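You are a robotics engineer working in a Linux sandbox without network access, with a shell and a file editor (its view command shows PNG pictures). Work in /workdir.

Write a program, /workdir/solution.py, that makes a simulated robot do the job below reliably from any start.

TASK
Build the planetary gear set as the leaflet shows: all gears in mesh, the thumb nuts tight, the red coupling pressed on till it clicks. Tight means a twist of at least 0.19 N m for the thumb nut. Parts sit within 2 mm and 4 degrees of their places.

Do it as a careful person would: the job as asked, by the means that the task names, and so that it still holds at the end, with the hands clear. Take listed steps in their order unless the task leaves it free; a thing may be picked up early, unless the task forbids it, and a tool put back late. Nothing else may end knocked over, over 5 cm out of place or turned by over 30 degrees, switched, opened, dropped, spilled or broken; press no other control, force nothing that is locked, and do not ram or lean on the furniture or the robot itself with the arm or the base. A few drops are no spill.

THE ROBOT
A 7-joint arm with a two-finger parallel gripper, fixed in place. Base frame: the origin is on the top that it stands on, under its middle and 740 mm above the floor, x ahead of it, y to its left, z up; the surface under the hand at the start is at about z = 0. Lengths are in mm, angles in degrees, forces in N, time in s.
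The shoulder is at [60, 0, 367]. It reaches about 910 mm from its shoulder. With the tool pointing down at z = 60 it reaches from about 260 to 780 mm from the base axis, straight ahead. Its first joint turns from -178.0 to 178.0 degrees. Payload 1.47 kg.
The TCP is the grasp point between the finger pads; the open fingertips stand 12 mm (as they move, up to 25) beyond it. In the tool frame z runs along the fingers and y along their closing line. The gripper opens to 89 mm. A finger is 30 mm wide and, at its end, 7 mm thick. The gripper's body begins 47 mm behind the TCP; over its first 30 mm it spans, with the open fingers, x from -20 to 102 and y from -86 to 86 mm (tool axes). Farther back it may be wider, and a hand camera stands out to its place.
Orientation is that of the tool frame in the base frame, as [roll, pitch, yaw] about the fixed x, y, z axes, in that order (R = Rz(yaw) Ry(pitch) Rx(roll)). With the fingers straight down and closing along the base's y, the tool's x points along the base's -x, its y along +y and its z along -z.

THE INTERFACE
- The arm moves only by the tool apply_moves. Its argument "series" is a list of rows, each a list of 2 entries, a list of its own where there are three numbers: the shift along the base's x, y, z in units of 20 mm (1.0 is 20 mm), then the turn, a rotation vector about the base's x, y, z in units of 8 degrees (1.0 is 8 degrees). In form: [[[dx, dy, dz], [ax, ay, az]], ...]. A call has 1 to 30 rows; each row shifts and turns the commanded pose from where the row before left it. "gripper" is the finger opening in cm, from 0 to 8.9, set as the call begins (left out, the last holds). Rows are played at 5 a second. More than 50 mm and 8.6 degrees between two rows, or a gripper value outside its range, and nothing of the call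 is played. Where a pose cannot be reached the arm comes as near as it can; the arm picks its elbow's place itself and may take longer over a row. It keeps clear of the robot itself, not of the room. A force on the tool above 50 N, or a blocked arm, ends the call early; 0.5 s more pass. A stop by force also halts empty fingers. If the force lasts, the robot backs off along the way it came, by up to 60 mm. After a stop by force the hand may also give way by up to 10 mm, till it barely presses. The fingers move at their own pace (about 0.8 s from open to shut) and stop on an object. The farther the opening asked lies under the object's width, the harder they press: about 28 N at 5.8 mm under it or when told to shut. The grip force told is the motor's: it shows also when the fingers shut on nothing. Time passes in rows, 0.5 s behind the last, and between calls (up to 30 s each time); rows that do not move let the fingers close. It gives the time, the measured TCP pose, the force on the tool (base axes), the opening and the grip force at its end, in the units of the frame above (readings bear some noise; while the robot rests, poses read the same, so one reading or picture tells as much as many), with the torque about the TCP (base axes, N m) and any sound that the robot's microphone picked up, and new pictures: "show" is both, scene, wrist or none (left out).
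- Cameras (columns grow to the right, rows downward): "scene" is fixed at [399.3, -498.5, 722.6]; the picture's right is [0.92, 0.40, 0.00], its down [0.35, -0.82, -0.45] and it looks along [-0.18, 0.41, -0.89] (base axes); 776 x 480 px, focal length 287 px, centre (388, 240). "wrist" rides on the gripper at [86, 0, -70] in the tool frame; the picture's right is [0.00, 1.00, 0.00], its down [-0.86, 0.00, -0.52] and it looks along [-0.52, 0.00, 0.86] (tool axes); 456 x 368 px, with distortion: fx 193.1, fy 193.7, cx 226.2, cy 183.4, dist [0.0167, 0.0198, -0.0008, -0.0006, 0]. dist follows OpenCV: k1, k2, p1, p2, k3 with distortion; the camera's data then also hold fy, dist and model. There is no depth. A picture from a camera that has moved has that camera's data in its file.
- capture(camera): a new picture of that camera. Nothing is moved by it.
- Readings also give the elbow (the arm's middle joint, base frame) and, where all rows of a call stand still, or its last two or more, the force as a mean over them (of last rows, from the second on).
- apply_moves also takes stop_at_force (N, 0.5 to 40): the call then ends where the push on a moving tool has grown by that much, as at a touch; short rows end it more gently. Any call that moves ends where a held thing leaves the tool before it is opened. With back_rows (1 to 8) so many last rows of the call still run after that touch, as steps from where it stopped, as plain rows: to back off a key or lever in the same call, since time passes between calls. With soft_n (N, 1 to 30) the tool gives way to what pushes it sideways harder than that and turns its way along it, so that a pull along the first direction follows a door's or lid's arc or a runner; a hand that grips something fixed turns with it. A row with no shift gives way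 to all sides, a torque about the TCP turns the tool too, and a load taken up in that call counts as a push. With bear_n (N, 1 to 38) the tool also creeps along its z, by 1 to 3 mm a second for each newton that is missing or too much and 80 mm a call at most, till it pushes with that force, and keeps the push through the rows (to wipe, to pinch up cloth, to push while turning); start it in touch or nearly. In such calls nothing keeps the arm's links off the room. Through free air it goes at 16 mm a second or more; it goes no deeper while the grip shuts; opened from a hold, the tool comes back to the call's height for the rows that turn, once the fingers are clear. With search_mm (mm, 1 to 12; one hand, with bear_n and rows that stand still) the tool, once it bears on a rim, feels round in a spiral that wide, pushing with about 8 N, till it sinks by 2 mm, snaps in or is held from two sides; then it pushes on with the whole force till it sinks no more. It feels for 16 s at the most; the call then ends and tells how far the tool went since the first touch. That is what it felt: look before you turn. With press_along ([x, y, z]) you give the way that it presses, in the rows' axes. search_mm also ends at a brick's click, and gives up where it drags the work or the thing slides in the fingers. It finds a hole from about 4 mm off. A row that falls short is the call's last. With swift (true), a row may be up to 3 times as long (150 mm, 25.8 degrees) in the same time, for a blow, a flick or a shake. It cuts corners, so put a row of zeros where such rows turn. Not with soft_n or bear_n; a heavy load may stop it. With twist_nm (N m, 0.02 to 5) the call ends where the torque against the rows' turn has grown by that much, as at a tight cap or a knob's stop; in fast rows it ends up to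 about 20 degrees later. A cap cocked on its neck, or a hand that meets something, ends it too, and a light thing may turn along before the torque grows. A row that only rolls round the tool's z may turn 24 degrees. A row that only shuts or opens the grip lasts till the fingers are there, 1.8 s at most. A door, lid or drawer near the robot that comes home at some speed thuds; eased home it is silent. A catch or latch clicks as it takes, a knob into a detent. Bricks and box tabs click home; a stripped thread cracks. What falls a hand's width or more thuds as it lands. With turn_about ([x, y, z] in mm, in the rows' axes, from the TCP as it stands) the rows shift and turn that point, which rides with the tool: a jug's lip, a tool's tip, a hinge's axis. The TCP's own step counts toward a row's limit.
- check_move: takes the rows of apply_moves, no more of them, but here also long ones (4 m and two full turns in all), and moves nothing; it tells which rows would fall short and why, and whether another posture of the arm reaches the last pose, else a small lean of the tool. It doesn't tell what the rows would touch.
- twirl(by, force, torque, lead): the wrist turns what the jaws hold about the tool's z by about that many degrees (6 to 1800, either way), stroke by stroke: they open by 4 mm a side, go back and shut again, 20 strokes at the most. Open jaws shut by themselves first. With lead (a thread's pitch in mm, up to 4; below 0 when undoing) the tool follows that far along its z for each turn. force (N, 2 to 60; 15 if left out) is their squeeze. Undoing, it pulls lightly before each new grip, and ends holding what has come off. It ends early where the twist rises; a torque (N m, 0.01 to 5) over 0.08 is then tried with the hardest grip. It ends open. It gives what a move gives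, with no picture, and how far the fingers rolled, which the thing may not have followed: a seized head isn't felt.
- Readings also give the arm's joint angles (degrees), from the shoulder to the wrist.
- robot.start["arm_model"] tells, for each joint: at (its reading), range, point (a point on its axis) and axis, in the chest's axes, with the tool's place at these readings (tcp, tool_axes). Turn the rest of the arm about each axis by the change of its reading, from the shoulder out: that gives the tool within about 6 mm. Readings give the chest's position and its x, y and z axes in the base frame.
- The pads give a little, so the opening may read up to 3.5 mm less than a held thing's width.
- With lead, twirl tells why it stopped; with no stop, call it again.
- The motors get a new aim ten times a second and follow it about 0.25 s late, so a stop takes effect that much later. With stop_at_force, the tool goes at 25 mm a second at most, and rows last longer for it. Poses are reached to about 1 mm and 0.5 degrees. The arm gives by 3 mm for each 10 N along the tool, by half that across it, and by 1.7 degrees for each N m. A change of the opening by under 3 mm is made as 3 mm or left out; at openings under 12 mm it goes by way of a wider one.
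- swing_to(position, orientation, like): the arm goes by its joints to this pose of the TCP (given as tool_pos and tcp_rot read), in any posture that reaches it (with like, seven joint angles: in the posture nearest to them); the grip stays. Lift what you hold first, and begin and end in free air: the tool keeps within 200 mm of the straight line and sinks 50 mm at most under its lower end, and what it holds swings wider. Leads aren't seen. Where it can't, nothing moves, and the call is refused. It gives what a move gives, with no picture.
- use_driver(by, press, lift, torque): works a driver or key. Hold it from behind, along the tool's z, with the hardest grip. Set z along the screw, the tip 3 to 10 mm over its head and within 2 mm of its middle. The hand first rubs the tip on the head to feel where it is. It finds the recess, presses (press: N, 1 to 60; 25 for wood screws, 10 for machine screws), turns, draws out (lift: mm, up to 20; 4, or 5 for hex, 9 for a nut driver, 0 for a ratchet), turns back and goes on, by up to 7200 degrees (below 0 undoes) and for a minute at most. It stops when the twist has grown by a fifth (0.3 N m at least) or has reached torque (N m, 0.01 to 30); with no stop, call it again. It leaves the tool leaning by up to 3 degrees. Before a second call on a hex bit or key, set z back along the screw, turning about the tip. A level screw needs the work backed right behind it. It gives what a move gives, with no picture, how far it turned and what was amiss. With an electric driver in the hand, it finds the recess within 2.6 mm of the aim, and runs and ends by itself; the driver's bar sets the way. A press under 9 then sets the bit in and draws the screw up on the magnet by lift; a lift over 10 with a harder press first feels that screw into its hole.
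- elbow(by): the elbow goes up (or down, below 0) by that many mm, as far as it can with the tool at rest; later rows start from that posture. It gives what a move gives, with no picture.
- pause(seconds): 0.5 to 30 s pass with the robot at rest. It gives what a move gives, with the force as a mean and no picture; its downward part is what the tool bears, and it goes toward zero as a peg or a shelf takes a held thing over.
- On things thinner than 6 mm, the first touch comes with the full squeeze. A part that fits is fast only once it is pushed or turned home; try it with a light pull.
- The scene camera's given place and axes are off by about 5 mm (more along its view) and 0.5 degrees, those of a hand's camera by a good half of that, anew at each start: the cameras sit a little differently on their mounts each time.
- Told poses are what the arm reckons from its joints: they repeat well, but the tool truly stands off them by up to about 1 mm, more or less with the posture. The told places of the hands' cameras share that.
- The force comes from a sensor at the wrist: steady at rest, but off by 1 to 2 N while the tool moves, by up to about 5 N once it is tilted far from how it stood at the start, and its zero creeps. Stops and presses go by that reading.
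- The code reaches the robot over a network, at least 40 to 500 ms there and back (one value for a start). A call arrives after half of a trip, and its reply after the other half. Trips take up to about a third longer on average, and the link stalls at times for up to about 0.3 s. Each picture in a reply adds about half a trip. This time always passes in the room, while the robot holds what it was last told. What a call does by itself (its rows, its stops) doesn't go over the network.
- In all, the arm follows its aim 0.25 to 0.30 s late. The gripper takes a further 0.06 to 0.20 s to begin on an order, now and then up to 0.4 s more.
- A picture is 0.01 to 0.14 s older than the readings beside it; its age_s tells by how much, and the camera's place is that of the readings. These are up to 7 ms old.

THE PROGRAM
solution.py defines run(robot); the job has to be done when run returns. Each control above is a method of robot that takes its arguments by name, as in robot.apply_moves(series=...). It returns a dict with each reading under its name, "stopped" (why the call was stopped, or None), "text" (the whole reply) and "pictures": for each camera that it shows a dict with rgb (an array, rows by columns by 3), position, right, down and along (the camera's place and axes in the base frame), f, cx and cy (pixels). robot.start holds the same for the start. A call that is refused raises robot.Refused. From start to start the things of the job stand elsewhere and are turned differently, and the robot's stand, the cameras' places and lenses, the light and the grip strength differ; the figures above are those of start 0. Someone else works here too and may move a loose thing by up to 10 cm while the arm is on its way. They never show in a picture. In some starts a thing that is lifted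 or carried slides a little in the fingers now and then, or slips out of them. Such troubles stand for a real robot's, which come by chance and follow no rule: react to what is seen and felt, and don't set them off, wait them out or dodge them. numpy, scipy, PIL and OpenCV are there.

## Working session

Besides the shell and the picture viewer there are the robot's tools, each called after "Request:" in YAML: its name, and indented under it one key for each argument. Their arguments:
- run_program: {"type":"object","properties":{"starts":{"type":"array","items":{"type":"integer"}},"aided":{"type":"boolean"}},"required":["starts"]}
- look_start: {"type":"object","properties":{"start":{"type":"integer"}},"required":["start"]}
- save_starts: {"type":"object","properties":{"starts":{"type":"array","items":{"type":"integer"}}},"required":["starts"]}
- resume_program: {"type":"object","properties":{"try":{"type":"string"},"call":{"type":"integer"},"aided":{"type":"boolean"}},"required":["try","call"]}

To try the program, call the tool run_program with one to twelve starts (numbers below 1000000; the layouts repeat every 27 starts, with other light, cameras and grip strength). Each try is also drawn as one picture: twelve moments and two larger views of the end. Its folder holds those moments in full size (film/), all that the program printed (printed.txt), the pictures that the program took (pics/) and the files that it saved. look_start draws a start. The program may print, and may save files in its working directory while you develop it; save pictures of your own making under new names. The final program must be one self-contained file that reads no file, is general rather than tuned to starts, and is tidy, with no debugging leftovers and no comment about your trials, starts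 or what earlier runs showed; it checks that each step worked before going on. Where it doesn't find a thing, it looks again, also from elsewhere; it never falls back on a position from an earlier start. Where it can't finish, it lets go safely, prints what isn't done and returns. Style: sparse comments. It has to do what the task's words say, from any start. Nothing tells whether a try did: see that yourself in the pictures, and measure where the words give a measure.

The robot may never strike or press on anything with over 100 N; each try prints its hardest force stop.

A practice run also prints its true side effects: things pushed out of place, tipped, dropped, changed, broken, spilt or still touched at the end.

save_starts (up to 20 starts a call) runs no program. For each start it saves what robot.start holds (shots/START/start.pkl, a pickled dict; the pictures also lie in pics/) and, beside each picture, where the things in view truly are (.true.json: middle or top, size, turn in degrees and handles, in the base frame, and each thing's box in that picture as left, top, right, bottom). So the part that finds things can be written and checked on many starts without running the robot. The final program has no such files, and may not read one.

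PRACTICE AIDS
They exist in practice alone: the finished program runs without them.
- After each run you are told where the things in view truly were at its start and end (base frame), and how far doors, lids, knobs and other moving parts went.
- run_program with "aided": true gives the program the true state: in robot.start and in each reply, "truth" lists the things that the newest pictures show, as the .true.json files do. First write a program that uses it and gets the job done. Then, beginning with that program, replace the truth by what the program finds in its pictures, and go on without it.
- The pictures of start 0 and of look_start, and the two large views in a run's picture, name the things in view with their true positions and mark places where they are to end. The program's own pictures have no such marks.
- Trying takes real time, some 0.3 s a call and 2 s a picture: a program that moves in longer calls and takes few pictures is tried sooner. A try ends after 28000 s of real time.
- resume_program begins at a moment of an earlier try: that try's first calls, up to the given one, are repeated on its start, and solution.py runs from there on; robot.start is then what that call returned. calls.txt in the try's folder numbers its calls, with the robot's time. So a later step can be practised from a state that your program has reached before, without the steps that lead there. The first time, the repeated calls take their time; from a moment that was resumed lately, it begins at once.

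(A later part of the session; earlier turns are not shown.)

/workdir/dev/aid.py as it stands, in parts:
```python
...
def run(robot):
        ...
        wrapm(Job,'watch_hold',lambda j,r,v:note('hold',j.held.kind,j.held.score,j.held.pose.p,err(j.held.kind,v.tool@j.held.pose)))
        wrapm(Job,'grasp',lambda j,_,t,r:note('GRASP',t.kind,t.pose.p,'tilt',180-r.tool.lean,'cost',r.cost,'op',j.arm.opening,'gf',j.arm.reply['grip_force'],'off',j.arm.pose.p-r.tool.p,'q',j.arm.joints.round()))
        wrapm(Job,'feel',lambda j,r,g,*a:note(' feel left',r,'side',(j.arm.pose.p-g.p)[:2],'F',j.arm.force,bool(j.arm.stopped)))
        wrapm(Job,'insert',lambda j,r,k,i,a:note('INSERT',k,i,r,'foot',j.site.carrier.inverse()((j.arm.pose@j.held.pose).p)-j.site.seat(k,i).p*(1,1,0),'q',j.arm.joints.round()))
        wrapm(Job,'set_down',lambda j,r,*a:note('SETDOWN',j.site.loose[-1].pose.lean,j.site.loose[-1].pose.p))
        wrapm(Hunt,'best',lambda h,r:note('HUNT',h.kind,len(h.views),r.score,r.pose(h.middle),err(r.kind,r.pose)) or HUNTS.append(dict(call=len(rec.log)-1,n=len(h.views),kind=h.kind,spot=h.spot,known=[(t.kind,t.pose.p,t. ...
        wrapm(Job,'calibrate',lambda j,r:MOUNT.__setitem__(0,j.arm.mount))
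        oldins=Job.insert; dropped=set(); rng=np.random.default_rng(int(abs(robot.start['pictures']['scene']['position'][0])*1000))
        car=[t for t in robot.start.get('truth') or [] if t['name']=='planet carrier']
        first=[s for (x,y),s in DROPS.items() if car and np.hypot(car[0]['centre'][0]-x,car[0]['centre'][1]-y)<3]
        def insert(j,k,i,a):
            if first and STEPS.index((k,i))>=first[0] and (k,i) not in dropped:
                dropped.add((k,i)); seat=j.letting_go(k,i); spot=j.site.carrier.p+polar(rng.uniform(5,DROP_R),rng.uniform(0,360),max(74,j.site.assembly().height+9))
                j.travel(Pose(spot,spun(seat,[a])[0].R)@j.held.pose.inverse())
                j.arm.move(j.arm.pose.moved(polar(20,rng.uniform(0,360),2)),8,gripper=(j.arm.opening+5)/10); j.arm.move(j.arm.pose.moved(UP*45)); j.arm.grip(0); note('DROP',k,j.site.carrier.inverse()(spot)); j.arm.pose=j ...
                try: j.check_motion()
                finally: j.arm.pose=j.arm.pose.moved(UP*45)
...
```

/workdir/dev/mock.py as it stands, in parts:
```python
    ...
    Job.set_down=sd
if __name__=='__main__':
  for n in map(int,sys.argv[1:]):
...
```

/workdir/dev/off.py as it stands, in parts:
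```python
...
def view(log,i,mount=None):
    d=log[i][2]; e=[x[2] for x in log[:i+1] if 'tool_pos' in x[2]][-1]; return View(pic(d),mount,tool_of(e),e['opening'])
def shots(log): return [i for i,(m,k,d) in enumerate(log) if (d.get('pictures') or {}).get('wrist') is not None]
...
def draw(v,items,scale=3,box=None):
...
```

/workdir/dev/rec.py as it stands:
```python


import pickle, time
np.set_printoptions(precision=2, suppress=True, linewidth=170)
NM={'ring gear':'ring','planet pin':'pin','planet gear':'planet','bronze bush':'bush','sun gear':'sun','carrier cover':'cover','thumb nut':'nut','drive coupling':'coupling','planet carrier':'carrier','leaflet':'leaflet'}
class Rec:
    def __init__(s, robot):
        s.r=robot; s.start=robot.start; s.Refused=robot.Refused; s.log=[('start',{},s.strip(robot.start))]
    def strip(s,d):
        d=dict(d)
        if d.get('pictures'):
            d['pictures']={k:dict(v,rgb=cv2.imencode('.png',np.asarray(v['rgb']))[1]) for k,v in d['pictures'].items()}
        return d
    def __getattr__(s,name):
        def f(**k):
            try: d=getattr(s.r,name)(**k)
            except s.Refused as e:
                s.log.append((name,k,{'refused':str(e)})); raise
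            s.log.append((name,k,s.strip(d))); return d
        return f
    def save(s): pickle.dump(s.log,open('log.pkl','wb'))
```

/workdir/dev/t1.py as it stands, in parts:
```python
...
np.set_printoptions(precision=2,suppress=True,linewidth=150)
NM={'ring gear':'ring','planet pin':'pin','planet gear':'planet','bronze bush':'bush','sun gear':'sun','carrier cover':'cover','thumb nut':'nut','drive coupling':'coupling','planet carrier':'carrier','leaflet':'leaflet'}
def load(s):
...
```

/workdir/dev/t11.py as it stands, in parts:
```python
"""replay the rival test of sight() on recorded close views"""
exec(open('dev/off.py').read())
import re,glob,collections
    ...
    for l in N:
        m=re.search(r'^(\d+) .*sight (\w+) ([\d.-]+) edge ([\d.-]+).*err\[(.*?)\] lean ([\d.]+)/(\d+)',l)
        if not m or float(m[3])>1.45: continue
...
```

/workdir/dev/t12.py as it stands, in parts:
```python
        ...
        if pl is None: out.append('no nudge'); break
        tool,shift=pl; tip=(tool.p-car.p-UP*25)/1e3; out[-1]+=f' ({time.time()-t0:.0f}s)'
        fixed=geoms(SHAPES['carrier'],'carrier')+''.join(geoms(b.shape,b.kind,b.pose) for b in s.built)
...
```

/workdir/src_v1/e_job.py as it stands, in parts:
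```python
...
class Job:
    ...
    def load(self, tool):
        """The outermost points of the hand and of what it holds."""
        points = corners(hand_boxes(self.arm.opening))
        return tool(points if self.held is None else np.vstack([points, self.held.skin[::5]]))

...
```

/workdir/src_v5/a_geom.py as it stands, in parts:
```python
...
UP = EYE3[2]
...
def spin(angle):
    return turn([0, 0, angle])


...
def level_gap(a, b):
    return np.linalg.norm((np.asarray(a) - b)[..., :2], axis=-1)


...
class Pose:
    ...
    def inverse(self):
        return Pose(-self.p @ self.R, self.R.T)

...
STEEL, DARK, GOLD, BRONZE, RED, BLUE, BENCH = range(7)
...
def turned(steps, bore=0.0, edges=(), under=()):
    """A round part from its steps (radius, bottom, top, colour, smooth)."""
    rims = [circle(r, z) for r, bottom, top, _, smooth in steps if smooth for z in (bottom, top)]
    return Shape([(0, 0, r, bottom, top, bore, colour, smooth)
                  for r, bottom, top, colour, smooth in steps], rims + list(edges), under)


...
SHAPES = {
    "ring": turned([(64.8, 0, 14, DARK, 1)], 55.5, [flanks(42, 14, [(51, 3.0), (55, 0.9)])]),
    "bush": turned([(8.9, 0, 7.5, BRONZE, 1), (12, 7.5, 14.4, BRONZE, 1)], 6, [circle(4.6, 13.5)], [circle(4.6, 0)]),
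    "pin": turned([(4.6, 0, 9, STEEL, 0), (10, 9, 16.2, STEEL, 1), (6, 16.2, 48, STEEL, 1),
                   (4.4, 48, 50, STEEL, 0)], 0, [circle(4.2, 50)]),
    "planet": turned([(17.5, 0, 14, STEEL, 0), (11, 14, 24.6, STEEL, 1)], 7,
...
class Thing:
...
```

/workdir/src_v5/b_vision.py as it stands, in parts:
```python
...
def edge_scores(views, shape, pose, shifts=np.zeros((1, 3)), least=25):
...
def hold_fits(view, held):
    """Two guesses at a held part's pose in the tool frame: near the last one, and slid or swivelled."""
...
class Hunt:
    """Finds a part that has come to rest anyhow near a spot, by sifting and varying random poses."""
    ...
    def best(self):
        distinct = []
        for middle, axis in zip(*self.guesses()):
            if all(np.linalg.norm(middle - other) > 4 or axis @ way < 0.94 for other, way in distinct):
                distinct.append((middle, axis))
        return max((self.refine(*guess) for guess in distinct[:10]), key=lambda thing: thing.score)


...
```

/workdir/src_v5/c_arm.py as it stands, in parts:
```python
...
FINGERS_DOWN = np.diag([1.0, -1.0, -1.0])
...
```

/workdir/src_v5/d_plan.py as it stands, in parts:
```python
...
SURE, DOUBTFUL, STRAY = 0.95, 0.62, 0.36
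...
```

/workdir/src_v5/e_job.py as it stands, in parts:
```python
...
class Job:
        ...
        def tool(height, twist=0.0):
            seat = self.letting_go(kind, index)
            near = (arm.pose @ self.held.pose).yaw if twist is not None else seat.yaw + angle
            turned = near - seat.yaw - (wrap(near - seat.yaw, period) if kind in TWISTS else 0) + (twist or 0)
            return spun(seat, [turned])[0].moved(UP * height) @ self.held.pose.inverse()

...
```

View /workdir/pics/m.png

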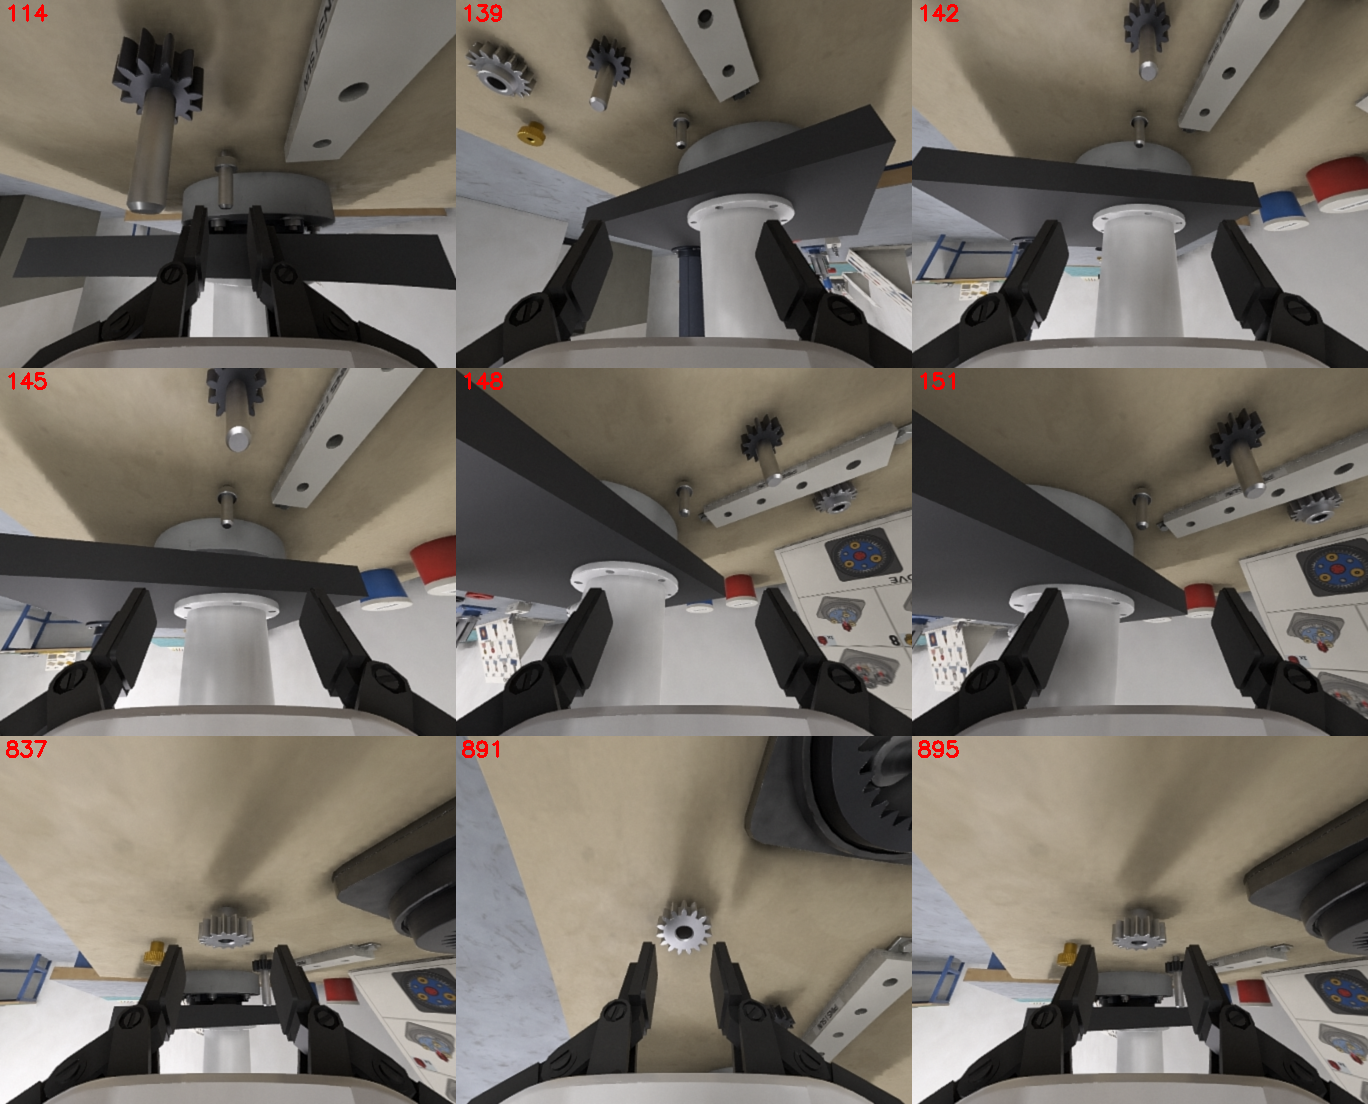

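```bash
cd /workdir && ls dev; for s in 10 14 2 16 25 7; do echo == $s; grep -nE "HUNT|RECOVER|STOP.*left the tool|sight|GRASP|SETDOWN|survey|INSERT.*False" runs/018_start$s/notes.txt | grep -B2 -A4 -E "RECOVER|HUNT|False" | cut -d: -f2- | cut -c1-170; done
```

```text
P10.pkl
a.png
aid.py
b.png
base.py
build.sh
cam.py
drop.py
drops.pkl
dump.py
e1.py
e2.py
e3.py
e4.py
ed.py
he_007_start0.pkl
he_008_start10.pkl
head.py
inject.py
kin0.py
leaf0.py
leaf1.py
leaf2.py
leaf3.py
lint.py
m0.png
m1.txt
m12.png
m18.png
m2.txt
m24.png
m6.png
meas.py
mesh.py
mock.py
mock2.py
mont.py
moved.py
off.py
p0.png
p16.png
p24.png
p8.png
phys.py
plan.py
rec.py
replay.py
rests.py
ringh.py
ringt.py
sect.py
slips.py
surv.py
sv.py
t1.py
t10.py
t11.py
t12.py
t2.py
t3.py
t4.py
t5.py
t6.py
t7.py
t8.py
t9.py
== 10
162 t277 GRASP planet [248.85 382.46   0.  ] tilt 0.0 cost 4.26 op 21.6 gf 28.2 off [0.05 0.64 0.34] q [ 54.  29.   8. 136. -13.  15.  29.]
178 t302 sight planet 1.52 edge 0.58 moved [ 0.28 -0.6   0.  ] err[ 0.8 -1.1  0.3] lean 0.0/0 dyaw -0.1
182 t306 RECOVER <run_path>.Trouble: the fingers missed the planet
204 t341 survey 8 planet 1.60 [526. 267.  -0.] 0; cover 1.56 [160. 243.   0.] 0; nut 1.53 [382. 545.   0.] 0; planet 1.53 [575. 566.   0.] 0; nut 1.51 [578. 396.   0.] 0;
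208 t361 sight planet 1.53 edge 0.59 moved [ 0.2  -0.11  0.  ] err[ 1.4 -0.8  0.3] lean 0.0/0 dyaw 0.2
212 t366 GRASP planet [526.41 267.21  -0.  ] tilt 0.0 cost 3.06 op 21.1 gf 28.0 off [ 0.29 -0.21 -0.46] q [ 18.  42.  11. 110. -15.  29.  10.]
227 t393 sight planet 1.53 edge 0.59 moved [0.82 0.26 0.  ] err[ 0.8 -1.3  0.3] lean 0.0/0 dyaw 0.8
--
323 t558 GRASP nut [383.23 545.6    0.  ] tilt 0.0 cost 2.27 op 24.4 gf 27.6 off [ 0.27  0.6  -0.79] q [62. 57. -3. 81.  5. 42. 77.]
325 t563   STOP [415.9 450.3 116.8] [ 0.4  0.5 -0.1] stopped in row 7: the held thing left the tool; the commanded pose is now the measured one
325 t563 RECOVER <run_path>.Slip: the nut slipped out of the fingers
347 t597 survey 4 nut 1.45 [579. 397.   0.] 0; coupling 1.30 [200. 345.   0.] 0; nut 1.28 [664. 533.   0.] 0; nut 1.28 [227. 325.  12.] 90
351 t608 sight nut 1.58 edge 0.65 moved [-0.73 -0.69  0.  ] err[-0.  -1.1 -0.3] lean 0.0/0
355 t613 GRASP nut [577.96 395.92   0.  ] tilt 0.0 cost -2.53 op 24.4 gf 28.4 off [-0.86 -0.42  0.01] q [ 27.  61.  14.  76. -17.  46.   9.]
464 t795 sight nut 1.65 edge 0.7 moved [ 0.21 -0.56  0.  ] err[ 0.2 -0.6 -0.3] lean 0.0/0
== 14
35 t95 GRASP ring [649.53  12.4    0.  ] tilt 0.0 cost -6.46 op 15.1 gf 28.3 off [-0.13  0.73  0.61] q [  6.  50. -12.  97.  16.  34.  -5.]
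52 t124 sight bush 0.06 edge 0.06 moved [4.02 2.97 0.  ] err[ 30.9 -87.8   0.2] lean 0.0/0
52 t124 RECOVER <run_path>.Trouble: the bush is not where it was seen
74 t162 survey 13 nut 1.63 [210.  61.   0.] 0; cover 1.60 [ 615. -189.    0.] 0; nut 1.60 [266. -51.   0.] 0; planet 1.58 [ 428. -154.    0.] 0; planet 1.54 [ 362. -187. 
78 t190 sight bush 1.58 edge 0.66 moved [-0.22  0.08  0.  ] err[1.  0.4 0.2] lean 0.0/0
82 t196 GRASP bush [320.03  56.37   0.  ] tilt 0.0 cost 19.38 op 23.1 gf 27.2 off [ 0.16 -0.39  0.38] q [ 14.  18.  -1. 168.  -2.  -6.  12.]
101 t227 sight pin 1.24 edge 0.38 moved [ 0.85 -0.85  0.  ] err[ 1.3 -0.6  0. ] lean 0.0/0
--
128 t286 GRASP pin [ 305.33 -253.55    0.  ] tilt 0.0 cost -4.74 op 12.1 gf 27.7 off [ 0.37 -0.25 -0.02] q [-35.  19.  -8. 152.  15.  10. -51.]
129 t288   STOP [ 305.1 -253.6  103. ] [-0.2 -0.3  0.1] stopped in row 4: the held thing left the tool; the commanded pose is now the measured one
129 t288 RECOVER <run_path>.Slip: the pin slipped out of the fingers
151 t326 survey 11 nut 1.60 [211.  61.   0.] 0; cover 1.60 [ 615. -189.    0.] 0; planet 1.59 [ 429. -154.    0.] 0; nut 1.59 [267. -51.   0.] 0; planet 1.55 [ 363. -187.
154 t352 sight pin 1.32 edge 0.49 moved [ 1.13 -0.15  0.  ] err[ 1.3 -1.6  0. ] lean 0.0/0
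158 t358 GRASP pin [ 193.28 -260.65    0.  ] tilt 0.0 cost -3.54 op 12.1 gf 28.2 off [ 0.62 -0.15 -0.42] q [-58.  13.  -2. 163.   8.   4. -66.]
176 t392 sight pin 1.24 edge 0.45 moved [-1.72  0.99  0.  ] err[ 0.1 -0.8 -0.5] lean 97.0/97
--
200 t431 SETDOWN 97.0 [568.17   3.68  11.5 ]
204 t438 sight pin 0.42 edge 0.42 moved [ 1.02 -0.64  0.  ] err[ 2.   0.3 -0.5] lean 97.0/97
204 t438 RECOVER <run_path>.Trouble: the pin is not where it was seen
241 t524 HUNT pin 5 0.4 [590.71  -9.01   8.37] err[ 1.7 -0.  -0.6] lean 97.7/97
241 t524 survey 10 pin 1.35 [569.   2.  12.] 98; cover 1.63 [ 615. -189.    0.] 0; nut 1.60 [211.  61.   0.] 0; planet 1.56 [ 428. -153.    0.] 0; nut 1.54 [266. -50.   0
249 t552 GRASP pin [568.77   2.5   11.71] tilt 32.68 cost 61.95 op 11.6 gf 28.0 off [-0.28 -0.38  0.45] q [-7. 67.  1. 62. 11. 82. 17.]
266 t577 SETDOWN 0.0 [670.06  22.84   0.  ]
272 t590 sight pin 1.38 edge 0.5 moved [0.11 1.59 0.  ] err[0.2 0.4 0. ] lean 0.0/0
276 t595 GRASP pin [670.16  24.42   0.  ] tilt 0.0 cost -7.14 op 12.1 gf 28.2 off [-0.36 -0.32  0.38] q [ 0. 49.  2. 92. -2. 39.  1.]
278 t599   STOP [535.5 -34.7 141.9] [-0.2 -0.4  0.2] stopped in row 5: the held thing left the tool; the commanded pose is now the measured one
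278 t599 RECOVER <run_path>.Slip: the pin slipped out of the fingers
300 t637 survey 10 cover 1.60 [ 615. -190.   -0.] 0; nut 1.60 [210.  61.   0.] 0; planet 1.59 [ 428. -153.    0.] 0; nut 1.54 [266. -51.   0.] 0; planet 1.52 [ 362. -186.
304 t662 sight pin 1.09 edge 0.42 moved [-0.53 -0.17  0.  ] err[ 0.5 -0.3 -0.5] lean 97.0/97
308 t668 GRASP pin [579.85 -39.08  11.5 ] tilt 3.0 cost 131.86 op 19.6 gf 27.4 off [-0.02  0.8  -0.34] q [-18.  42.  13. 114. -22.  29. -24.]
322 t692 SETDOWN 97.0 [663.5   42.37  11.5 ]
--
385 t797 SETDOWN 0.0 [ 505.22 -206.12    0.  ]
388 t801 sight pin 0.56 edge 0.24 moved [-6.58 -0.14  0.  ] err[ 27.6 -16.3  16. ] lean 0.0/97
403 t825 HUNT pin 5 0.44 [ 472.69 -191.3     8.17] err[ 1.7 -1.3 -0.8] lean 100.0/97
409 t848 GRASP pin [ 494.99 -201.72   12.52] tilt 0.03 cost 105.38 op 11.6 gf 27.8 off [ 0.06 -0.38 -0.27] q [-18.  34.  -5. 132.  12.  15.  -9.]
430 t877 SETDOWN 97.0 [ 534.76 -238.77   11.5 ]
434 t884 sight pin 1.29 edge 0.45 moved [-2.02 -1.22  0.  ] err[-1.1 -1.5 -0.5] lean 97.0/97
438 t891 GRASP pin [ 532.73 -239.99   11.5 ] tilt 57.0 cost 46.18 op 12.1 gf 28.3 off [-0.41  0.33  0.5 ] q [-106.   87.   51.  140.   -9.  -36.  -90.]
== 2
40 t92   STOP [513.1 -98.3  99.8] [ 0.2  0.1 -0.5] stopped in row 1: the held thing left the tool; the commanded pose is now the measured one
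41 t93   STOP [513.5 -98.   96.8] [-0.1  0.2 -0.3] stopped in row 1: the held thing left the tool; the commanded pose is now the measured one
41 t93 RECOVER <run_path>.Slip: the ring slipped out of the fingers
65 t127 survey 13 planet 1.59 [339.  24.   0.] 0; cover 1.58 [ 710. -256.    0.] 0; nut 1.55 [ 434. -173.    0.] 0; bush 1.53 [699. -90.   0.] 0; nut 1.50 [396. -37.   0.
69 t153 sight bush 1.61 edge 0.69 moved [0.15 0.86 0.  ] err[0.4 1.1 0.2] lean 0.0/0
73 t157 GRASP bush [699.37 -88.86   0.  ] tilt 0.0 cost 16.24 op 23.7 gf 27.6 off [-0.26  0.58 -0.22] q [-16.  57.  10.  81. -13.  42.   8.]
91 t183 sight pin 1.2 edge 0.35 moved [0.78 0.25 0.  ] err[0.4 0.1 0. ] lean 0.0/0
== 16
155 t284 GRASP planet [569.72 -23.82   0.  ] tilt 0.0 cost 3.06 op 21.6 gf 28.0 off [ 0.78  0.32 -0.46] q [ -4.  38.   2. 117.  -2.  25.   1.]
172 t310 sight planet 0.05 edge 0.05 moved [1.26 4.9  0.  ] err[55.7 41.7  0.3] lean 0.0/0 dyaw -5.7
172 t310 RECOVER <run_path>.Trouble: the planet is not where it was seen
194 t345 survey 7 planet 1.66 [256. 162.   0.] 0; nut 1.61 [388.  50.   0.] 0; cover 1.59 [880. -16.   0.] 0; nut 1.59 [629.  38.   0.] 0; nut 1.56 [437. -94.   0.] 0; co
198 t367 sight planet 1.6 edge 0.65 moved [0.06 0.16 0.  ] err[0.  0.6 0.3] lean 0.0/0 dyaw 0.6
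202 t372 GRASP planet [256.03 162.58   0.  ] tilt 0.0 cost 8.66 op 22.0 gf 28.2 off [-0.03 -0.68 -0.16] q [ 30.  17.  -5. 164. -59.  -2.  74.]
218 t401 sight sun 1.43 edge 0.57 moved [ 0.39 -1.07  0.  ] err[ 1.5  0.3 -0.5] lean 0.0/0 dyaw 0.2
== 25
26 t47 survey 14 nut 1.49 [330.  44.   0.] 0; bush 1.48 [495. -54.   0.] 0; planet 1.45 [264. 145.   0.] 0; cover 1.43 [ 844. -116.    0.] 0; nut 1.42 [ 257. -155.    0.]
30 t79 sight ring 0.08 edge 0.06 moved [-5.51 -3.34  0.  ] err[ 3.3 83.4 -0. ] lean 0.0/0 dyaw -2.1
30 t79 RECOVER <run_path>.Trouble: the ring is not where it was seen
52 t113 survey 14 bush 1.49 [495. -54.   0.] 0; nut 1.48 [330.  44.   0.] 0; planet 1.46 [264. 145.  -0.] 0; cover 1.44 [ 844. -115.    0.] 0; nut 1.42 [ 257. -154.    0.
56 t137 sight ring 1.47 edge 0.64 moved [ 0.85 -0.19  0.  ] err[-0.3 -1.6 -0. ] lean 0.0/0 dyaw -0.3
61 t142 GRASP ring [697.67 -51.63   0.  ] tilt 0.0 cost -6.44 op 14.8 gf 28.3 off [ 0.25 -0.02 -0.19] q [-1. 57.  2. 82. -3. 40. -3.]
79 t171 sight bush 1.5 edge 0.61 moved [ 0.97 -0.22  0.  ] err[-0.3 -0.3  0.2] lean 0.0/0
== 7
157 t274 GRASP planet [ 345.8  -207.85    0.  ] tilt 0.0 cost 4.86 op 22.1 gf 28.0 off [ 0.1  -0.25  0.44] q [-35.  22.  -1. 151.   2.   7. -31.]
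158 t275   STOP [ 346.2 -207.7   85.5] [-0.1  0.   0.1] stopped in row 4: the held thing left the tool; the commanded pose is now the measured one
158 t275 RECOVER <run_path>.Slip: the planet slipped out of the fingers
180 t307 survey 9 nut 1.59 [362.  18.   0.] 0; planet 1.58 [700. -93.   0.] 0; planet 1.58 [ 353. -223.    0.] 0; cover 1.57 [ 703. -335.    0.] 0; nut 1.55 [ 212. -228. 
184 t330 sight planet 1.57 edge 0.63 moved [-0.12  0.39  0.  ] err[0.1 0.9 0.3] lean 0.0/0 dyaw -0.4
188 t335 GRASP planet [ 353.11 -223.07    0.  ] tilt 0.0 cost 4.86 op 22.1 gf 28.1 off [ 0.29 -0.33  0.14] q [-51.  24.   9. 147. -24.  10. -12.]
206 t360 sight planet 1.62 edge 0.68 moved [ 0.42 -0.06  0.  ] err[-0.4  0.5  0.3] lean 0.0/0 dyaw -0.6
```

```bash
cd /workdir && sed -n '/^304 /,/INSERT pin 2 True/p' runs/018_start14/notes.txt | grep -vE "feel left -?0\." | cut -c1-190; echo; sed -n '/GRASP ring/,/fit bush/p' runs/018_start2/notes.txt | cut -c1-190; cat dev/t7.py | head -40
```

```text
304 t662 sight pin 1.09 edge 0.42 moved [-0.53 -0.17  0.  ] err[ 0.5 -0.3 -0.5] lean 97.0/97
308 t668 GRASP pin [579.85 -39.08  11.5 ] tilt 3.0 cost 131.86 op 19.6 gf 27.4 off [-0.02  0.8  -0.34] q [-18.  42.  13. 114. -22.  29. -24.]
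313 t676 hold pin 0.37 [11.98  0.29 14.57] err[ 0.2  1.4 -0.8] lean 97.0/97
318 t684 hold pin 0.51 [11.6   0.48 14.44] err[ 0.5 -0.2 -0.2] lean 96.8/97
320 t688  feel left 7.73 side [0.13 0.05] F [ 0.2 -0.5  0.6] True
322 t692 SETDOWN 97.0 [663.5   42.37  11.5 ]
322 t692 ==== fit pin 2
326 t699 sight pin 1.15 edge 0.41 moved [ 0.6  -1.92 -0.  ] err[-0.3 -1.8 -0.5] lean 97.0/97
330 t705 GRASP pin [664.1   40.46  11.5 ] tilt 57.0 cost 52.04 op 11.6 gf 27.9 off [-0.29  0.3  -0.6 ] q [-69.  84.  56. 113.  -9.   8. -96.]
333 t713   call swing_to {} [478.8 -28.1 329.4] | None | []
337 t719 hold pin 0.52 [13.55  0.14 45.26] err[0.2 1.  0.8] lean 43.6/40
346 t734 hold pin 0.59 [13.2   0.09 44.84] err[-0.6  0.4  0.1] lean 97.4/94
350 t739  feel left 8.35 side [0.52 0.32] F [-0.4 -0.5  0.1] True
352 t742 SETDOWN 97.0 [ 535.89 -238.73   11.5 ]
352 t742 ==== fit pin 2
354 t747   call swing_to {} [478.5 -28.5 329.9] | None | []
357 t753  feel left -1.23 side [-0.39  1.33] F [-0.5 -0.6 -0.2] False
358 t754 sight pin 1.32 edge 0.46 moved [-1.79 -0.13  0.  ] err[-0.7 -0.2 -0.5] lean 97.0/97
362 t761 GRASP pin [ 534.1  -238.85   11.5 ] tilt 57.0 cost 46.05 op 12.1 gf 27.8 off [-0.28 -0.32  0.1 ] q [   6.   53.  -40.  136.  147.   72. -150.]
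365 t768   call swing_to {} [478.7 -28.3 330.1] | None | []
369 t774 hold pin 0.58 [11.66  0.19 46.23] err[ 0.3  0.8 -0. ] lean 39.8/40
379 t788 hold pin 0.38 [ 5.86  0.19 49.82] err[ 1.4 -0.5  0.8] lean 15.7/2
383 t794  feel left 10.15 side [0.59 0.26] F [ 0.1 -0.8  0.2] True
385 t797 SETDOWN 0.0 [ 505.22 -206.12    0.  ]
385 t797 ==== fit pin 2
388 t801 sight pin 0.56 edge 0.24 moved [-6.58 -0.14  0.  ] err[ 27.6 -16.3  16. ] lean 0.0/97
403 t825 HUNT pin 5 0.44 [ 472.69 -191.3     8.17] err[ 1.7 -1.3 -0.8] lean 100.0/97
409 t848 GRASP pin [ 494.99 -201.72   12.52] tilt 0.03 cost 105.38 op 11.6 gf 27.8 off [ 0.06 -0.38 -0.27] q [-18.  34.  -5. 132.  12.  15.  -9.]
415 t857 hold pin 0.37 [32.97  0.32 14.25] err[ 0.5 -0.7 -0.7] lean 97.3/97
425 t868 hold pin 0.36 [32.89  0.42 13.99] err[ 1.1 -0.6  0.3] lean 97.6/97
428 t873  feel left 8.01 side [-0.71  0.07] F [-0.6 -0.9  0. ] True
430 t877 SETDOWN 97.0 [ 534.76 -238.77   11.5 ]
430 t877 ==== fit pin 2
434 t884 sight pin 1.29 edge 0.45 moved [-2.02 -1.22  0.  ] err[-1.1 -1.5 -0.5] lean 97.0/97
438 t891 GRASP pin [ 532.73 -239.99   11.5 ] tilt 57.0 cost 46.18 op 12.1 gf 28.3 off [-0.41  0.33  0.5 ] q [-106.   87.   51.  140.   -9.  -36.  -90.]
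441 t898   call swing_to {} [479.1 -28.3 329.6] | None | []
445 t904 hold pin 0.5 [11.61  0.12 46.45] err[0.6 0.7 1.7] lean 40.2/40
452 t912 hold pin 0.54 [11.95  0.   46.93] err[ 1.3  0.6 -0.1] lean 0.3/0
454 t916  feel left 7.56 side [ 0.41 -0.28] F [-0.7 -0.9 -0.1] True
456 t919 SETDOWN 0.0 [ 504.49 -206.46    0.  ]
456 t919 ==== fit pin 2
460 t924 sight pin 1.42 edge 0.55 moved [ 0.33 -0.31  0.  ] err[ 0.8  0.2 -0. ] lean 0.0/0
464 t930 GRASP pin [ 504.82 -206.77    0.  ] tilt 0.0 cost -7.14 op 11.6 gf 27.9 off [0.08 0.27 0.58] q [-17.  33.  -7. 123.   9.  25.  -7.]
467 t935 hold pin 0.55 [-0.13  0.27 58.45] err[0.6 0.3 0. ] lean 0.2/0
467 t935  match ring 0.67 err[ 0.9 -1.1  0. ] lean 0.0/0 dyaw -0.0
467 t935 track True [460.92 -27.08   0.02] -84.5
470 t940 hold pin 0.65 [ 0.23  0.28 58.42] err[ 0.8 -0.1  0.2] lean 0.4/0
470 t940  match ring 0.67 err[ 0.9 -1.1  0.1] lean 0.0/0 dyaw 0.1
470 t940 track True [460.94 -27.09   0.06] -84.39
472 t944  feel left 5.91 side [ 0.45 -0.13] F [-1.  -0.9  0.4] True
472 t944 INSERT pin 2 True foot [0.02 0.33 4.92] q [ -4.  21.  -4. 144.   6.  15.  13.]

35 t84 GRASP ring [708.67  37.04   0.  ] tilt 0.0 cost -6.43 op 15.6 gf 28.1 off [-0.8   0.36 -0.29] q [-1. 59. -1. 79.  1. 42.  5.]
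38 t90  feel left 0.16 side [0.53 0.01] F [-0.4  0.3 -4.7] False
39 t91 hold ring 0.19 [  5.73 -56.59  28.45] err[ 8.3  1.9 23.8] lean 2.8/21 dyaw 1.0
39 t91 track True [530.23 -40.87   0.16] -192.87
40 t92   STOP [513.1 -98.3  99.8] [ 0.2  0.1 -0.5] stopped in row 1: the held thing left the tool; the commanded pose is now the measured one
41 t93   STOP [513.5 -98.   96.8] [-0.1  0.2 -0.3] stopped in row 1: the held thing left the tool; the commanded pose is now the measured one
41 t93 RECOVER <run_path>.Slip: the ring slipped out of the fingers
45 t98 track True [530.06 -40.74   0.21] -192.94
45 t98  match ring 0.7 err[ 0.1 -0.7  0.2] lean 0.0/0 dyaw 0.0
45 t98 ==== fit bush 0
exec(open('dev/t6.py').read().split("ims=[]")[0])
log=pickle.load(open('runs/015_start20/log.pkl','rb')); s=[x for x in pickle.load(open('runs/015_start20/states.pkl','rb')) if x['call']<=88][-1]
j=job(20); site=site_of(s); j.site=j.planner.site=site; V=[view(log,i,s['mount']) for i in(92,94,96)]
t=Hunt(V,'pin',np.array([485.,7,0]),site.things()).best(); site.loose.append(t)
t0=time.time()
for g in j.planner.grasps(t): print(round(g.cost),g.lean,g.opening,'tilt',round(180-g.tool.lean),round(heading_of(g.tool)),g.tool.p,g.hover.p)
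print(time.time()-t0)
for spot in ([485,7,40],[193,-100,15],[790,100,15],[170,0,15]):
    t0=time.time(); L=j.planner.lookouts(np.array(spot,float)); print(spot,round(time.time()-t0,1))
    for tool in L: w=tool([86,0,-70])-spot; print('   ',tool.p.round(),'roll',round(wrap(heading_of(tool)-j.arm.azimuth(tool.p))),'tilt',round(180-tool.lean),'cam az',round(bearing(w)),'zen',round(np.degrees(np.arccos(unit(w)[2]))),'d',round(np.linalg.norm(w)))
```

```bash
cd /workdir && cat > dev/t13.py <<'E'
"""replays recorded hunts: t13.py run-glob"""
exec(open('dev/off.py').read())
import glob
from multiprocessing import Pool
def cases(pattern):
    for f in sorted(glob.glob(f'runs/{pattern}/hunts.pkl')):
        log=pickle.load(open(f.replace('hunts','log'),'rb')); seen=[]
        for h in pickle.load(open(f,'rb')):
            idx=[i for i in shots(log) if i<=h['call']][-h['n']:]
            T=[t for i in idx for t in log[i][2].get('truth') or [] if NM.get(t['name'])==h['kind']]
            known=[Thing(k,Pose(p,R)) for k,p,R in h['known']]
            T=[t for t in T if level_gap(t['centre'],h['spot'])<110 and not any(k.kind==h['kind'] and level_gap(k.middle,t['centre'])<6 for k in known)]
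            key=(h['kind'],tuple((h['spot']/15).round()),T and tuple((np.array(T[0]['centre'])/4).round()))
            if key in seen: continue
            seen.append(key); yield f.split('/')[1],h,idx,T,known
def one(c):
    name,h,idx,T,known=c; log=pickle.load(open(f'runs/{name}/log.pkl','rb'))
    V=[view(log,i,h['mount']) for i in idx]; t0=time.time(); H=Hunt(V,h['kind'],h['spot'],known); r=H.best(); c=r.pose(H.middle)
    if T: t=min(T,key=lambda t:np.linalg.norm(c-t['centre'])); e=np.linalg.norm(c-t['centre']); ok=e<6 and abs(r.pose.lean-t['tilt'])<12
    verdict=('FALSE' if r.score>STRAY else 'none') if not T else 'ok' if ok and r.score>STRAY else 'WEAK' if ok else 'WRONG' if r.score>STRAY else 'MISS'
    return f"{name} {h['call']} {h['kind']} {verdict} {r.score:.2f} at {c.round()} lean {r.pose.lean:.0f}"+(f" truth {np.round(t['centre'])} {t['tilt']}" if T and verdict!='ok' else '')+f" {time.time()-t0:.0f}s"
if __name__=='__main__':
    cv2.setNumThreads(1)
    with Pool(2) as p:
        for s in p.imap(one,[c for a in sys.argv[1:] for c in cases(a)]): print(s,flush=True)
E
export OMP_NUM_THREADS=1 OPENBLAS_NUM_THREADS=1; timeout 570 python3 dev/t13.py '018*' '016*' > dev/h0.txt; cat dev/h0.txt
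```

```text
018_start13 709 coupling ok 0.61 at [665.  23.  13.] lean 89 9s
018_start14 241 pin ok 0.40 at [591.  -9.   8.] lean 98 9s
018_start14 403 pin ok 0.44 at [ 473. -191.    8.] lean 100 7s
018_start20 151 pin MISS 0.22 at [105.  37.  15.] lean 127 truth [158.  19.  25.] 0 7s
018_start20 166 pin none 0.35 at [ 305. -100.   29.] lean 35 8s
018_start20 181 pin none 0.33 at [493.  46.  30.] lean 39 7s
018_start20 234 pin none 0.32 at [335. -55.  16.] lean 92 10s
018_start20 312 pin MISS 0.27 at [91. 56. 12.] lean 115 truth [158.  19.  25.] 0 6s
018_start20 528 pin none 0.34 at [ 312. -208.   23.] lean 111 9s
018_start22 729 coupling ok 0.53 at [665. -17.  14.] lean 89 9s
018_start22 823 coupling ok 0.54 at [693. -29.  14.] lean 88 8s
016_start11 99 bush ok 0.66 at [445.  83.  21.] lean 178 8s
016_start11 136 bush ok 0.64 at [445.  84.  22.] lean 177 7s
016_start12 334 nut ok 0.71 at [579. 118.  26.] lean 1 7s
016_start12 493 nut ok 0.71 at [537. 234.  49.] lean 14 8s
016_start12 674 nut none 0.22 at [491. 254.  10.] lean 61 8s
016_start12 690 nut none 0.35 at [504. 204.  78.] lean 179 9s
016_start12 733 nut none 0.35 at [559. 182.  78.] lean 178 10s
016_start12 776 nut WRONG 0.56 at [553. 176.  65.] lean 15 truth [556. 178.  65.] 0 10s
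016_start12 821 nut ok 0.76 at [552. 172.  65.] lean 0 10s
016_start12 858 nut ok 0.75 at [551. 172.  65.] lean 1 9s
016_start13 227 planet ok 0.54 at [463.  97.  35.] lean 101 10s
016_start13 266 planet ok 0.55 at [463.  97.  35.] lean 101 10s
016_start15 111 pin ok 0.51 at [ 270. -312.    9.] lean 98 10s
016_start15 148 pin ok 0.44 at [ 270. -312.    8.] lean 99 10s
016_start17 223 planet ok 0.59 at [472.  39.  36.] lean 43 10s
016_start17 312 sun ok 0.49 at [535.  13.  42.] lean 83 10s
016_start17 351 sun ok 0.50 at [535.  13.  43.] lean 83 10s
016_start17 552 cover ok 0.73 at [ 491. -106.   22.] lean 17 10s
016_start18 63 ring ok 0.72 at [ 490. -111.   44.] lean 11 10s
016_start18 96 ring ok 0.72 at [ 490. -111.   44.] lean 11 10s
016_start18 189 bush ok 0.72 at [507. -87.  21.] lean 4 9s
016_start18 245 pin ok 0.60 at [ 553. -114.   61.] lean 0 9s
016_start18 278 pin ok 0.56 at [ 553. -114.   61.] lean 0 10s
016_start18 427 pin ok 0.46 at [464. -89.  35.] lean 45 10s
016_start18 569 planet ok 0.67 at [ 508. -149.   59.] lean 0 10s
016_start19 244 sun ok 0.47 at [490.  44.  52.] lean 52 11s
016_start19 368 cover ok 0.60 at [459.  91.  65.] lean 37 13s
016_start19 405 cover ok 0.63 at [459.  90.  65.] lean 37 10s
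016_start21 296 sun none 0.31 at [515.  39.  48.] lean 152 11s
016_start21 312 sun none 0.36 at [508.  49.  42.] lean 134 10s
016_start21 328 sun none 0.12 at [636. 293.  14.] lean 79 10s
016_start21 409 sun none 0.15 at [832. 293.  14.] lean 82 9s
016_start21 701 cover ok 0.71 at [398.  81.  21.] lean 17 10s
016_start26 260 cover ok 0.74 at [486.   4.  38.] lean 45 9s
016_start3 118 pin ok 0.46 at [ 486. -210.    7.] lean 96 10s
016_start3 205 pin ok 0.56 at [535. -26.  39.] lean 0 10s
016_start3 701 pin ok 0.55 at [519. -12.  35.] lean 42 11s
016_start6 294 pin ok 0.56 at [465. -56.  39.] lean 0 10s
016_start6 364 planet ok 0.53 at [412. -57.  40.] lean 87 11s
016_start6 452 planet ok 0.45 at [460.  24.  23.] lean 53 11s
016_start9 165 pin ok 0.60 at [ 345. -403.   61.] lean 0 10s
016_start9 233 planet MISS 0.34 at [ 289. -460.   35.] lean 67 truth [ 283. -473.   47.] 80 11s
016_start9 305 planet ok 0.56 at [ 293. -434.   43.] lean 50 10s
016_start9 362 planet ok 0.57 at [ 294. -434.   44.] lean 51 10s
016_start9 399 planet ok 0.54 at [ 294. -434.   43.] lean 50 9s
```

```bash
cd /workdir && for s in 10 23 14 2 16 25 7 1 0 22; do echo -n "$s: "; awk '/fit coupling/{f=1} f' runs/018_start$s/notes.txt | grep -B2 "HEARD" | grep STOP | awk '{printf "%s ", $0}' | sed 's/[0-9]* t[0-9]* *STOP//g' | cut -c1-120; echo; done; grep -E "track|====" runs/018_start7/notes.txt | awk '{k=$3" "$4" "int($6); if($3=="====")last=$0; else if (k!=p) print last, $0; if($3!="====")p=k}' | cut -c1-120 | head -20; cat > /tmp/a.py <<'E'
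exec(open('dev/off.py').read())
ims=[]
for run,i in (('018_start22',675),('018_start22',762),('018_start13',611)):
    log=pickle.load(open(f'runs/{run}/log.pkl','rb')); s=pickle.load(open(f'runs/{run}/states.pkl','rb'))[-1]
    v=view(log,i,s['mount']); held=Thing('coupling',Pose(np.array([0,0,30.]),FINGERS_DOWN))
    f=hold_fits(v,held); print(f[0].p,f[0].lean)
    ims.append(draw(v,[(held.shape,v.tool@f[0])],6,(v.tool([0,0,18]),40)))
cv2.imwrite('pics/m.png',np.hstack(ims))
E
python3 /tmp/a.py
```

```text
10:  [419.8 330.4 123.8] [-3.7 -0.4 19.7]   [420.  329.1 119.9] [-0.8  0.7 12.7]  

23:  [498.5  -8.3 123.5] [-2.7 -1.1 18.2]   [497.8  -8.3 119.9] [-0.2 -1.1 12.7]  

14:  [462.3 -27.4 124.2] [-2.9 -0.3 18.4]   [461.9 -27.3 120.3] [-1.2  0.5 14.3]  

2:  [531.8 -41.9 123.6] [-3.4  0.6 18.9]   [531.5 -41.3 119.8] [-0.3 -0.1 12.2]  

16:  [514.4 101.1 124.3] [-2.   0.  15.9]   [514.7 100.9 123.8] [-2.8 -0.2 18.4]  

25:  [503.7 126.7 123.8] [-4.4  1.9 16.7]   [503.7 126.9 120.2] [-1.9  2.5 12.3]  

7:  [506.  -39.4 124.1] [-2.3 -0.2 13.4]  

1:  [541.   21.7 124. ] [-3.5  0.4 15.7]   [540.8  21.7 123.6] [-2.8  0.3 16.1]  

0:  [ 402.3 -308.3  124.1] [-2.1  0.3 12.9]  

22:  [550.7 -18.4 124.4] [-2.1  0.3 19.2]   [550.3 -18.7 120.6] [-0.1  0.2 13.4]  

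38 t91 ==== fit ring 0 51 t111 track True [505.9  -34.12   0.42] -153.11
62 t125 ==== fit bush 0 86 t173 track True [505.98 -39.27   0.4 ] -153.51
[-0.2  -0.18 30.11] 178.55800996210945
[-0.51  0.05 30.07] 178.02305604004775
[-0.61 -0.27 29.9 ] 179.31872153307185
```

View /workdir/pics/m.png

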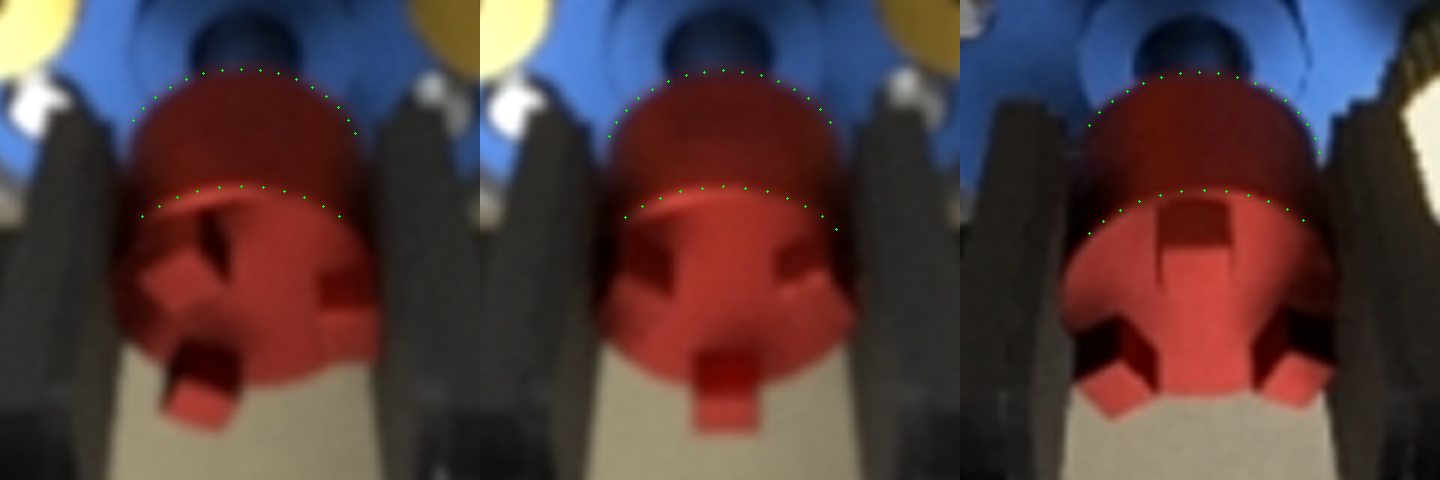

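```bash
cd /workdir && cat > dev/t14.py <<'E'
exec(open('dev/off.py').read())
import glob,re
C=[]
for f in sorted(glob.glob('runs/018*/notes.txt')+glob.glob('runs/015*/notes.txt')):
    L=[l for l in open(f) if 'hold coupling' in l]
    if not L: continue
    log=pickle.load(open(f.replace('notes.txt','log.pkl'),'rb')); s=pickle.load(open(f.replace('notes.txt','states.pkl'),'rb'))[-1]
    for l in L:
        i=max(k for k in shots(log) if k<=int(l.split()[0])); T={t['name']:t for t in log[i][2]['truth']}
        if 'drive coupling' not in T or 'planet carrier' not in T or T['drive coupling']['tilt']>2: continue
        v=view(log,i,s['mount']); bias=s['carrier'][0]*(1,1,0)-np.array(T['planet carrier']['centre'])*(1,1,0)
        C.append((f[5:16],i,v,Pose(np.array(T['drive coupling']['centre'])+bias-UP*13)))
for r in (11,8,5,2):
    SHAPES['coupling']=turned([(14,0,19.6,RED,1),(r,19.6,25.5,RED,0)]); E=[]
    for n,i,v,true in C:
        held=Thing('coupling',v.tool.inverse()@true)
        for k in range(3):
            f=hold_fits(v,held)[0]; held=Thing('coupling',f)
        e=v.tool.R.T@((v.tool@f).p-true.p); E.append([*e,(v.tool@f).lean,edge_scores([v],held.shape,v.tool@f)[0]])
    E=np.array(E); print(r,len(E),'mean',E.mean(0),'std',E.std(0),'max',abs(E).max(0))
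E
python3 dev/t14.py
```

```text
11 35 mean [-1.19  0.   -0.22  1.74  0.7 ] std [0.43 0.44 0.21 0.77 0.04] max [2.2  0.94 0.75 3.55 0.78]
8 35 mean [-1.14 -0.01 -0.01  1.26  0.66] std [0.36 0.44 0.24 0.68 0.06] max [2.   0.91 0.75 3.09 0.78]
5 35 mean [-1.08 -0.01  0.03  1.1   0.66] std [0.39 0.44 0.26 0.63 0.05] max [2.   0.98 0.75 2.46 0.77]
2 35 mean [-1.08 -0.01  0.03  1.11  0.66] std [0.39 0.44 0.26 0.63 0.05] max [2.   0.94 0.75 2.46 0.77]
```

```bash
cd /workdir && cat > dev/t14.py <<'E'
exec(open('dev/off.py').read())
import glob,re,os
def cases():
  C={}
  for f in sorted(glob.glob('runs/018*/notes.txt')):
    log=pickle.load(open(f.replace('notes.txt','log.pkl'),'rb')); s=pickle.load(open(f.replace('notes.txt','states.pkl'),'rb'))[-1]
    L=open(f).read().split('\n')
    for n,l in enumerate(L):
        w=l.split()
        if len(w)<4 or w[2]!='hold': continue
        tr=[x for x in L[n:n+4] if ' track True' in x and x.split()[0]==w[0]]
        if not tr: continue
        cp=np.array(re.search(r'\[(.*?)\]',tr[0]).group(1).split(),float)
        kind=w[3]; i=max(k for k in shots(log) if k<=int(w[0])); T=log[i][2]['truth']; v=view(log,i,s['mount'])
        car=[t for t in T if t['name']=='planet carrier']; P=[t for t in T if NM.get(t['name'])==kind and level_gap(t['centre'],v.tool.p)<70 and v.tool.p[2]-t['centre'][2]<50]
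        if not car or not P: continue
        t=max(P,key=lambda t:t['centre'][2])
        if t['tilt']>1: continue
        bias=(cp-car[0]['centre'])*(1,1,0)
        C.setdefault(kind,[]).append((f[5:16],i,v,Pose(np.array(t['centre'])+bias-UP*{'coupling':13,'bush':7.5,'planet':12.5,'nut':12,'pin':25,'sun':35,'cover':9,'ring':7}[kind],spin(t['yaw']))))
  return C
def test(kind,cs):
    E=[]
    for n,i,v,true in cs:
        held=Thing(kind,v.tool.inverse()@true)
        for k in range(2):
            f=hold_fits(v,held)[0]; held=Thing(kind,f)
        e=v.tool.R.T@((v.tool@f).p-true.p); E.append([*e,np.degrees((v.tool.R.T@(v.tool@f).axis)[0]),edge_scores([v],held.shape,v.tool@f)[0]])
    E=np.array(E); print(kind,len(E),'mean',E.mean(0),'std',E.std(0),'max',abs(E).max(0))
C=cases()
if __name__=='__main__':
    for kind in C: test(kind,C[kind])
    for r,lo,hi,rad in ((6,0,19.6,14),(6,0.7,19.6,14),(6,0.7,19.3,14),(6,1,19,14),(6,0,19.6,13.7),(6,0.7,20,14),(6,1,19.6,14)):
        SHAPES['coupling']=turned([(rad,lo,hi,RED,1),(r,hi,25.5,RED,0)]); print(lo,hi,rad,end=' '); test('coupling',C['coupling'])
E
python3 dev/t14.py
```

```text
ring 22 mean [ 0.34  0.28 -0.09  0.01  0.67] std [0.48 0.66 0.32 0.22 0.03] max [1.31 1.62 1.03 0.41 0.72]
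bush 22 mean [-0.67 -0.01 -0.23  1.88  0.67] std [0.49 0.47 0.2  0.45 0.04] max [1.54 0.87 0.71 2.62 0.75]
pin 69 mean [-0.27 -0.02 -0.17  0.25  0.53] std [0.52 0.46 0.19 5.07 0.08] max [ 1.86  1.29  0.62 21.8   0.72]
planet 70 mean [-0.18  0.06 -0.09  1.09  0.61] std [0.46 0.39 0.24 6.38 0.07] max [ 1.17  0.98  0.63 21.04  0.75]
sun 22 mean [ 0.39  0.   -0.16 -4.67  0.46] std [ 0.6   0.42  0.25 13.97  0.07] max [ 1.68  0.81  0.51 20.65  0.57]
cover 11 mean [-0.09 -0.02 -0.24 -2.65  0.65] std [0.33 0.57 0.36 6.04 0.03] max [ 0.67  1.36  0.77 19.59  0.67]
nut 64 mean [-0.62 -0.   -0.39 -1.75  0.67] std [0.52 0.47 0.29 5.61 0.05] max [ 1.82  0.98  1.   20.93  0.79]
coupling 17 mean [-1.    0.03 -0.17  2.61  0.68] std [0.43 0.43 0.11 7.64 0.06] max [ 1.82  0.84  0.35 20.48  0.77]
0 19.6 14 coupling 17 mean [-0.85  0.01  0.03  2.14  0.64] std [0.4  0.42 0.17 7.82 0.06] max [ 1.8   0.88  0.44 20.98  0.78]
0.7 19.6 14 coupling 17 mean [-0.65  0.06  0.01  1.96  0.65] std [0.38 0.43 0.17 7.93 0.05] max [ 1.28  0.89  0.34 20.66  0.78]
0.7 19.3 14 coupling 17 mean [-0.68  0.06 -0.16  1.9   0.66] std [0.42 0.45 0.18 8.05 0.05] max [ 1.44  0.9   0.46 20.35  0.79]
1 19 14 coupling 17 mean [-0.51  0.11 -0.37  1.48  0.66] std [0.45 0.46 0.18 8.24 0.06] max [ 1.48  0.92  0.68 20.16  0.79]
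0 19.6 13.7 coupling 17 mean [-0.81  0.08 -0.13  2.75  0.64] std [0.49 0.44 0.19 7.47 0.07] max [ 1.69  0.85  0.49 19.46  0.77]
0.7 20 14 coupling 17 mean [-0.51  0.01  0.16  1.9   0.64] std [0.37 0.41 0.18 7.89 0.06] max [ 1.17  0.88  0.57 20.86  0.78]
1 19.6 14 coupling 17 mean [-0.53  0.06 -0.03  1.83  0.66] std [0.4  0.44 0.19 7.97 0.05] max [ 1.29  0.91  0.39 20.42  0.79]
```

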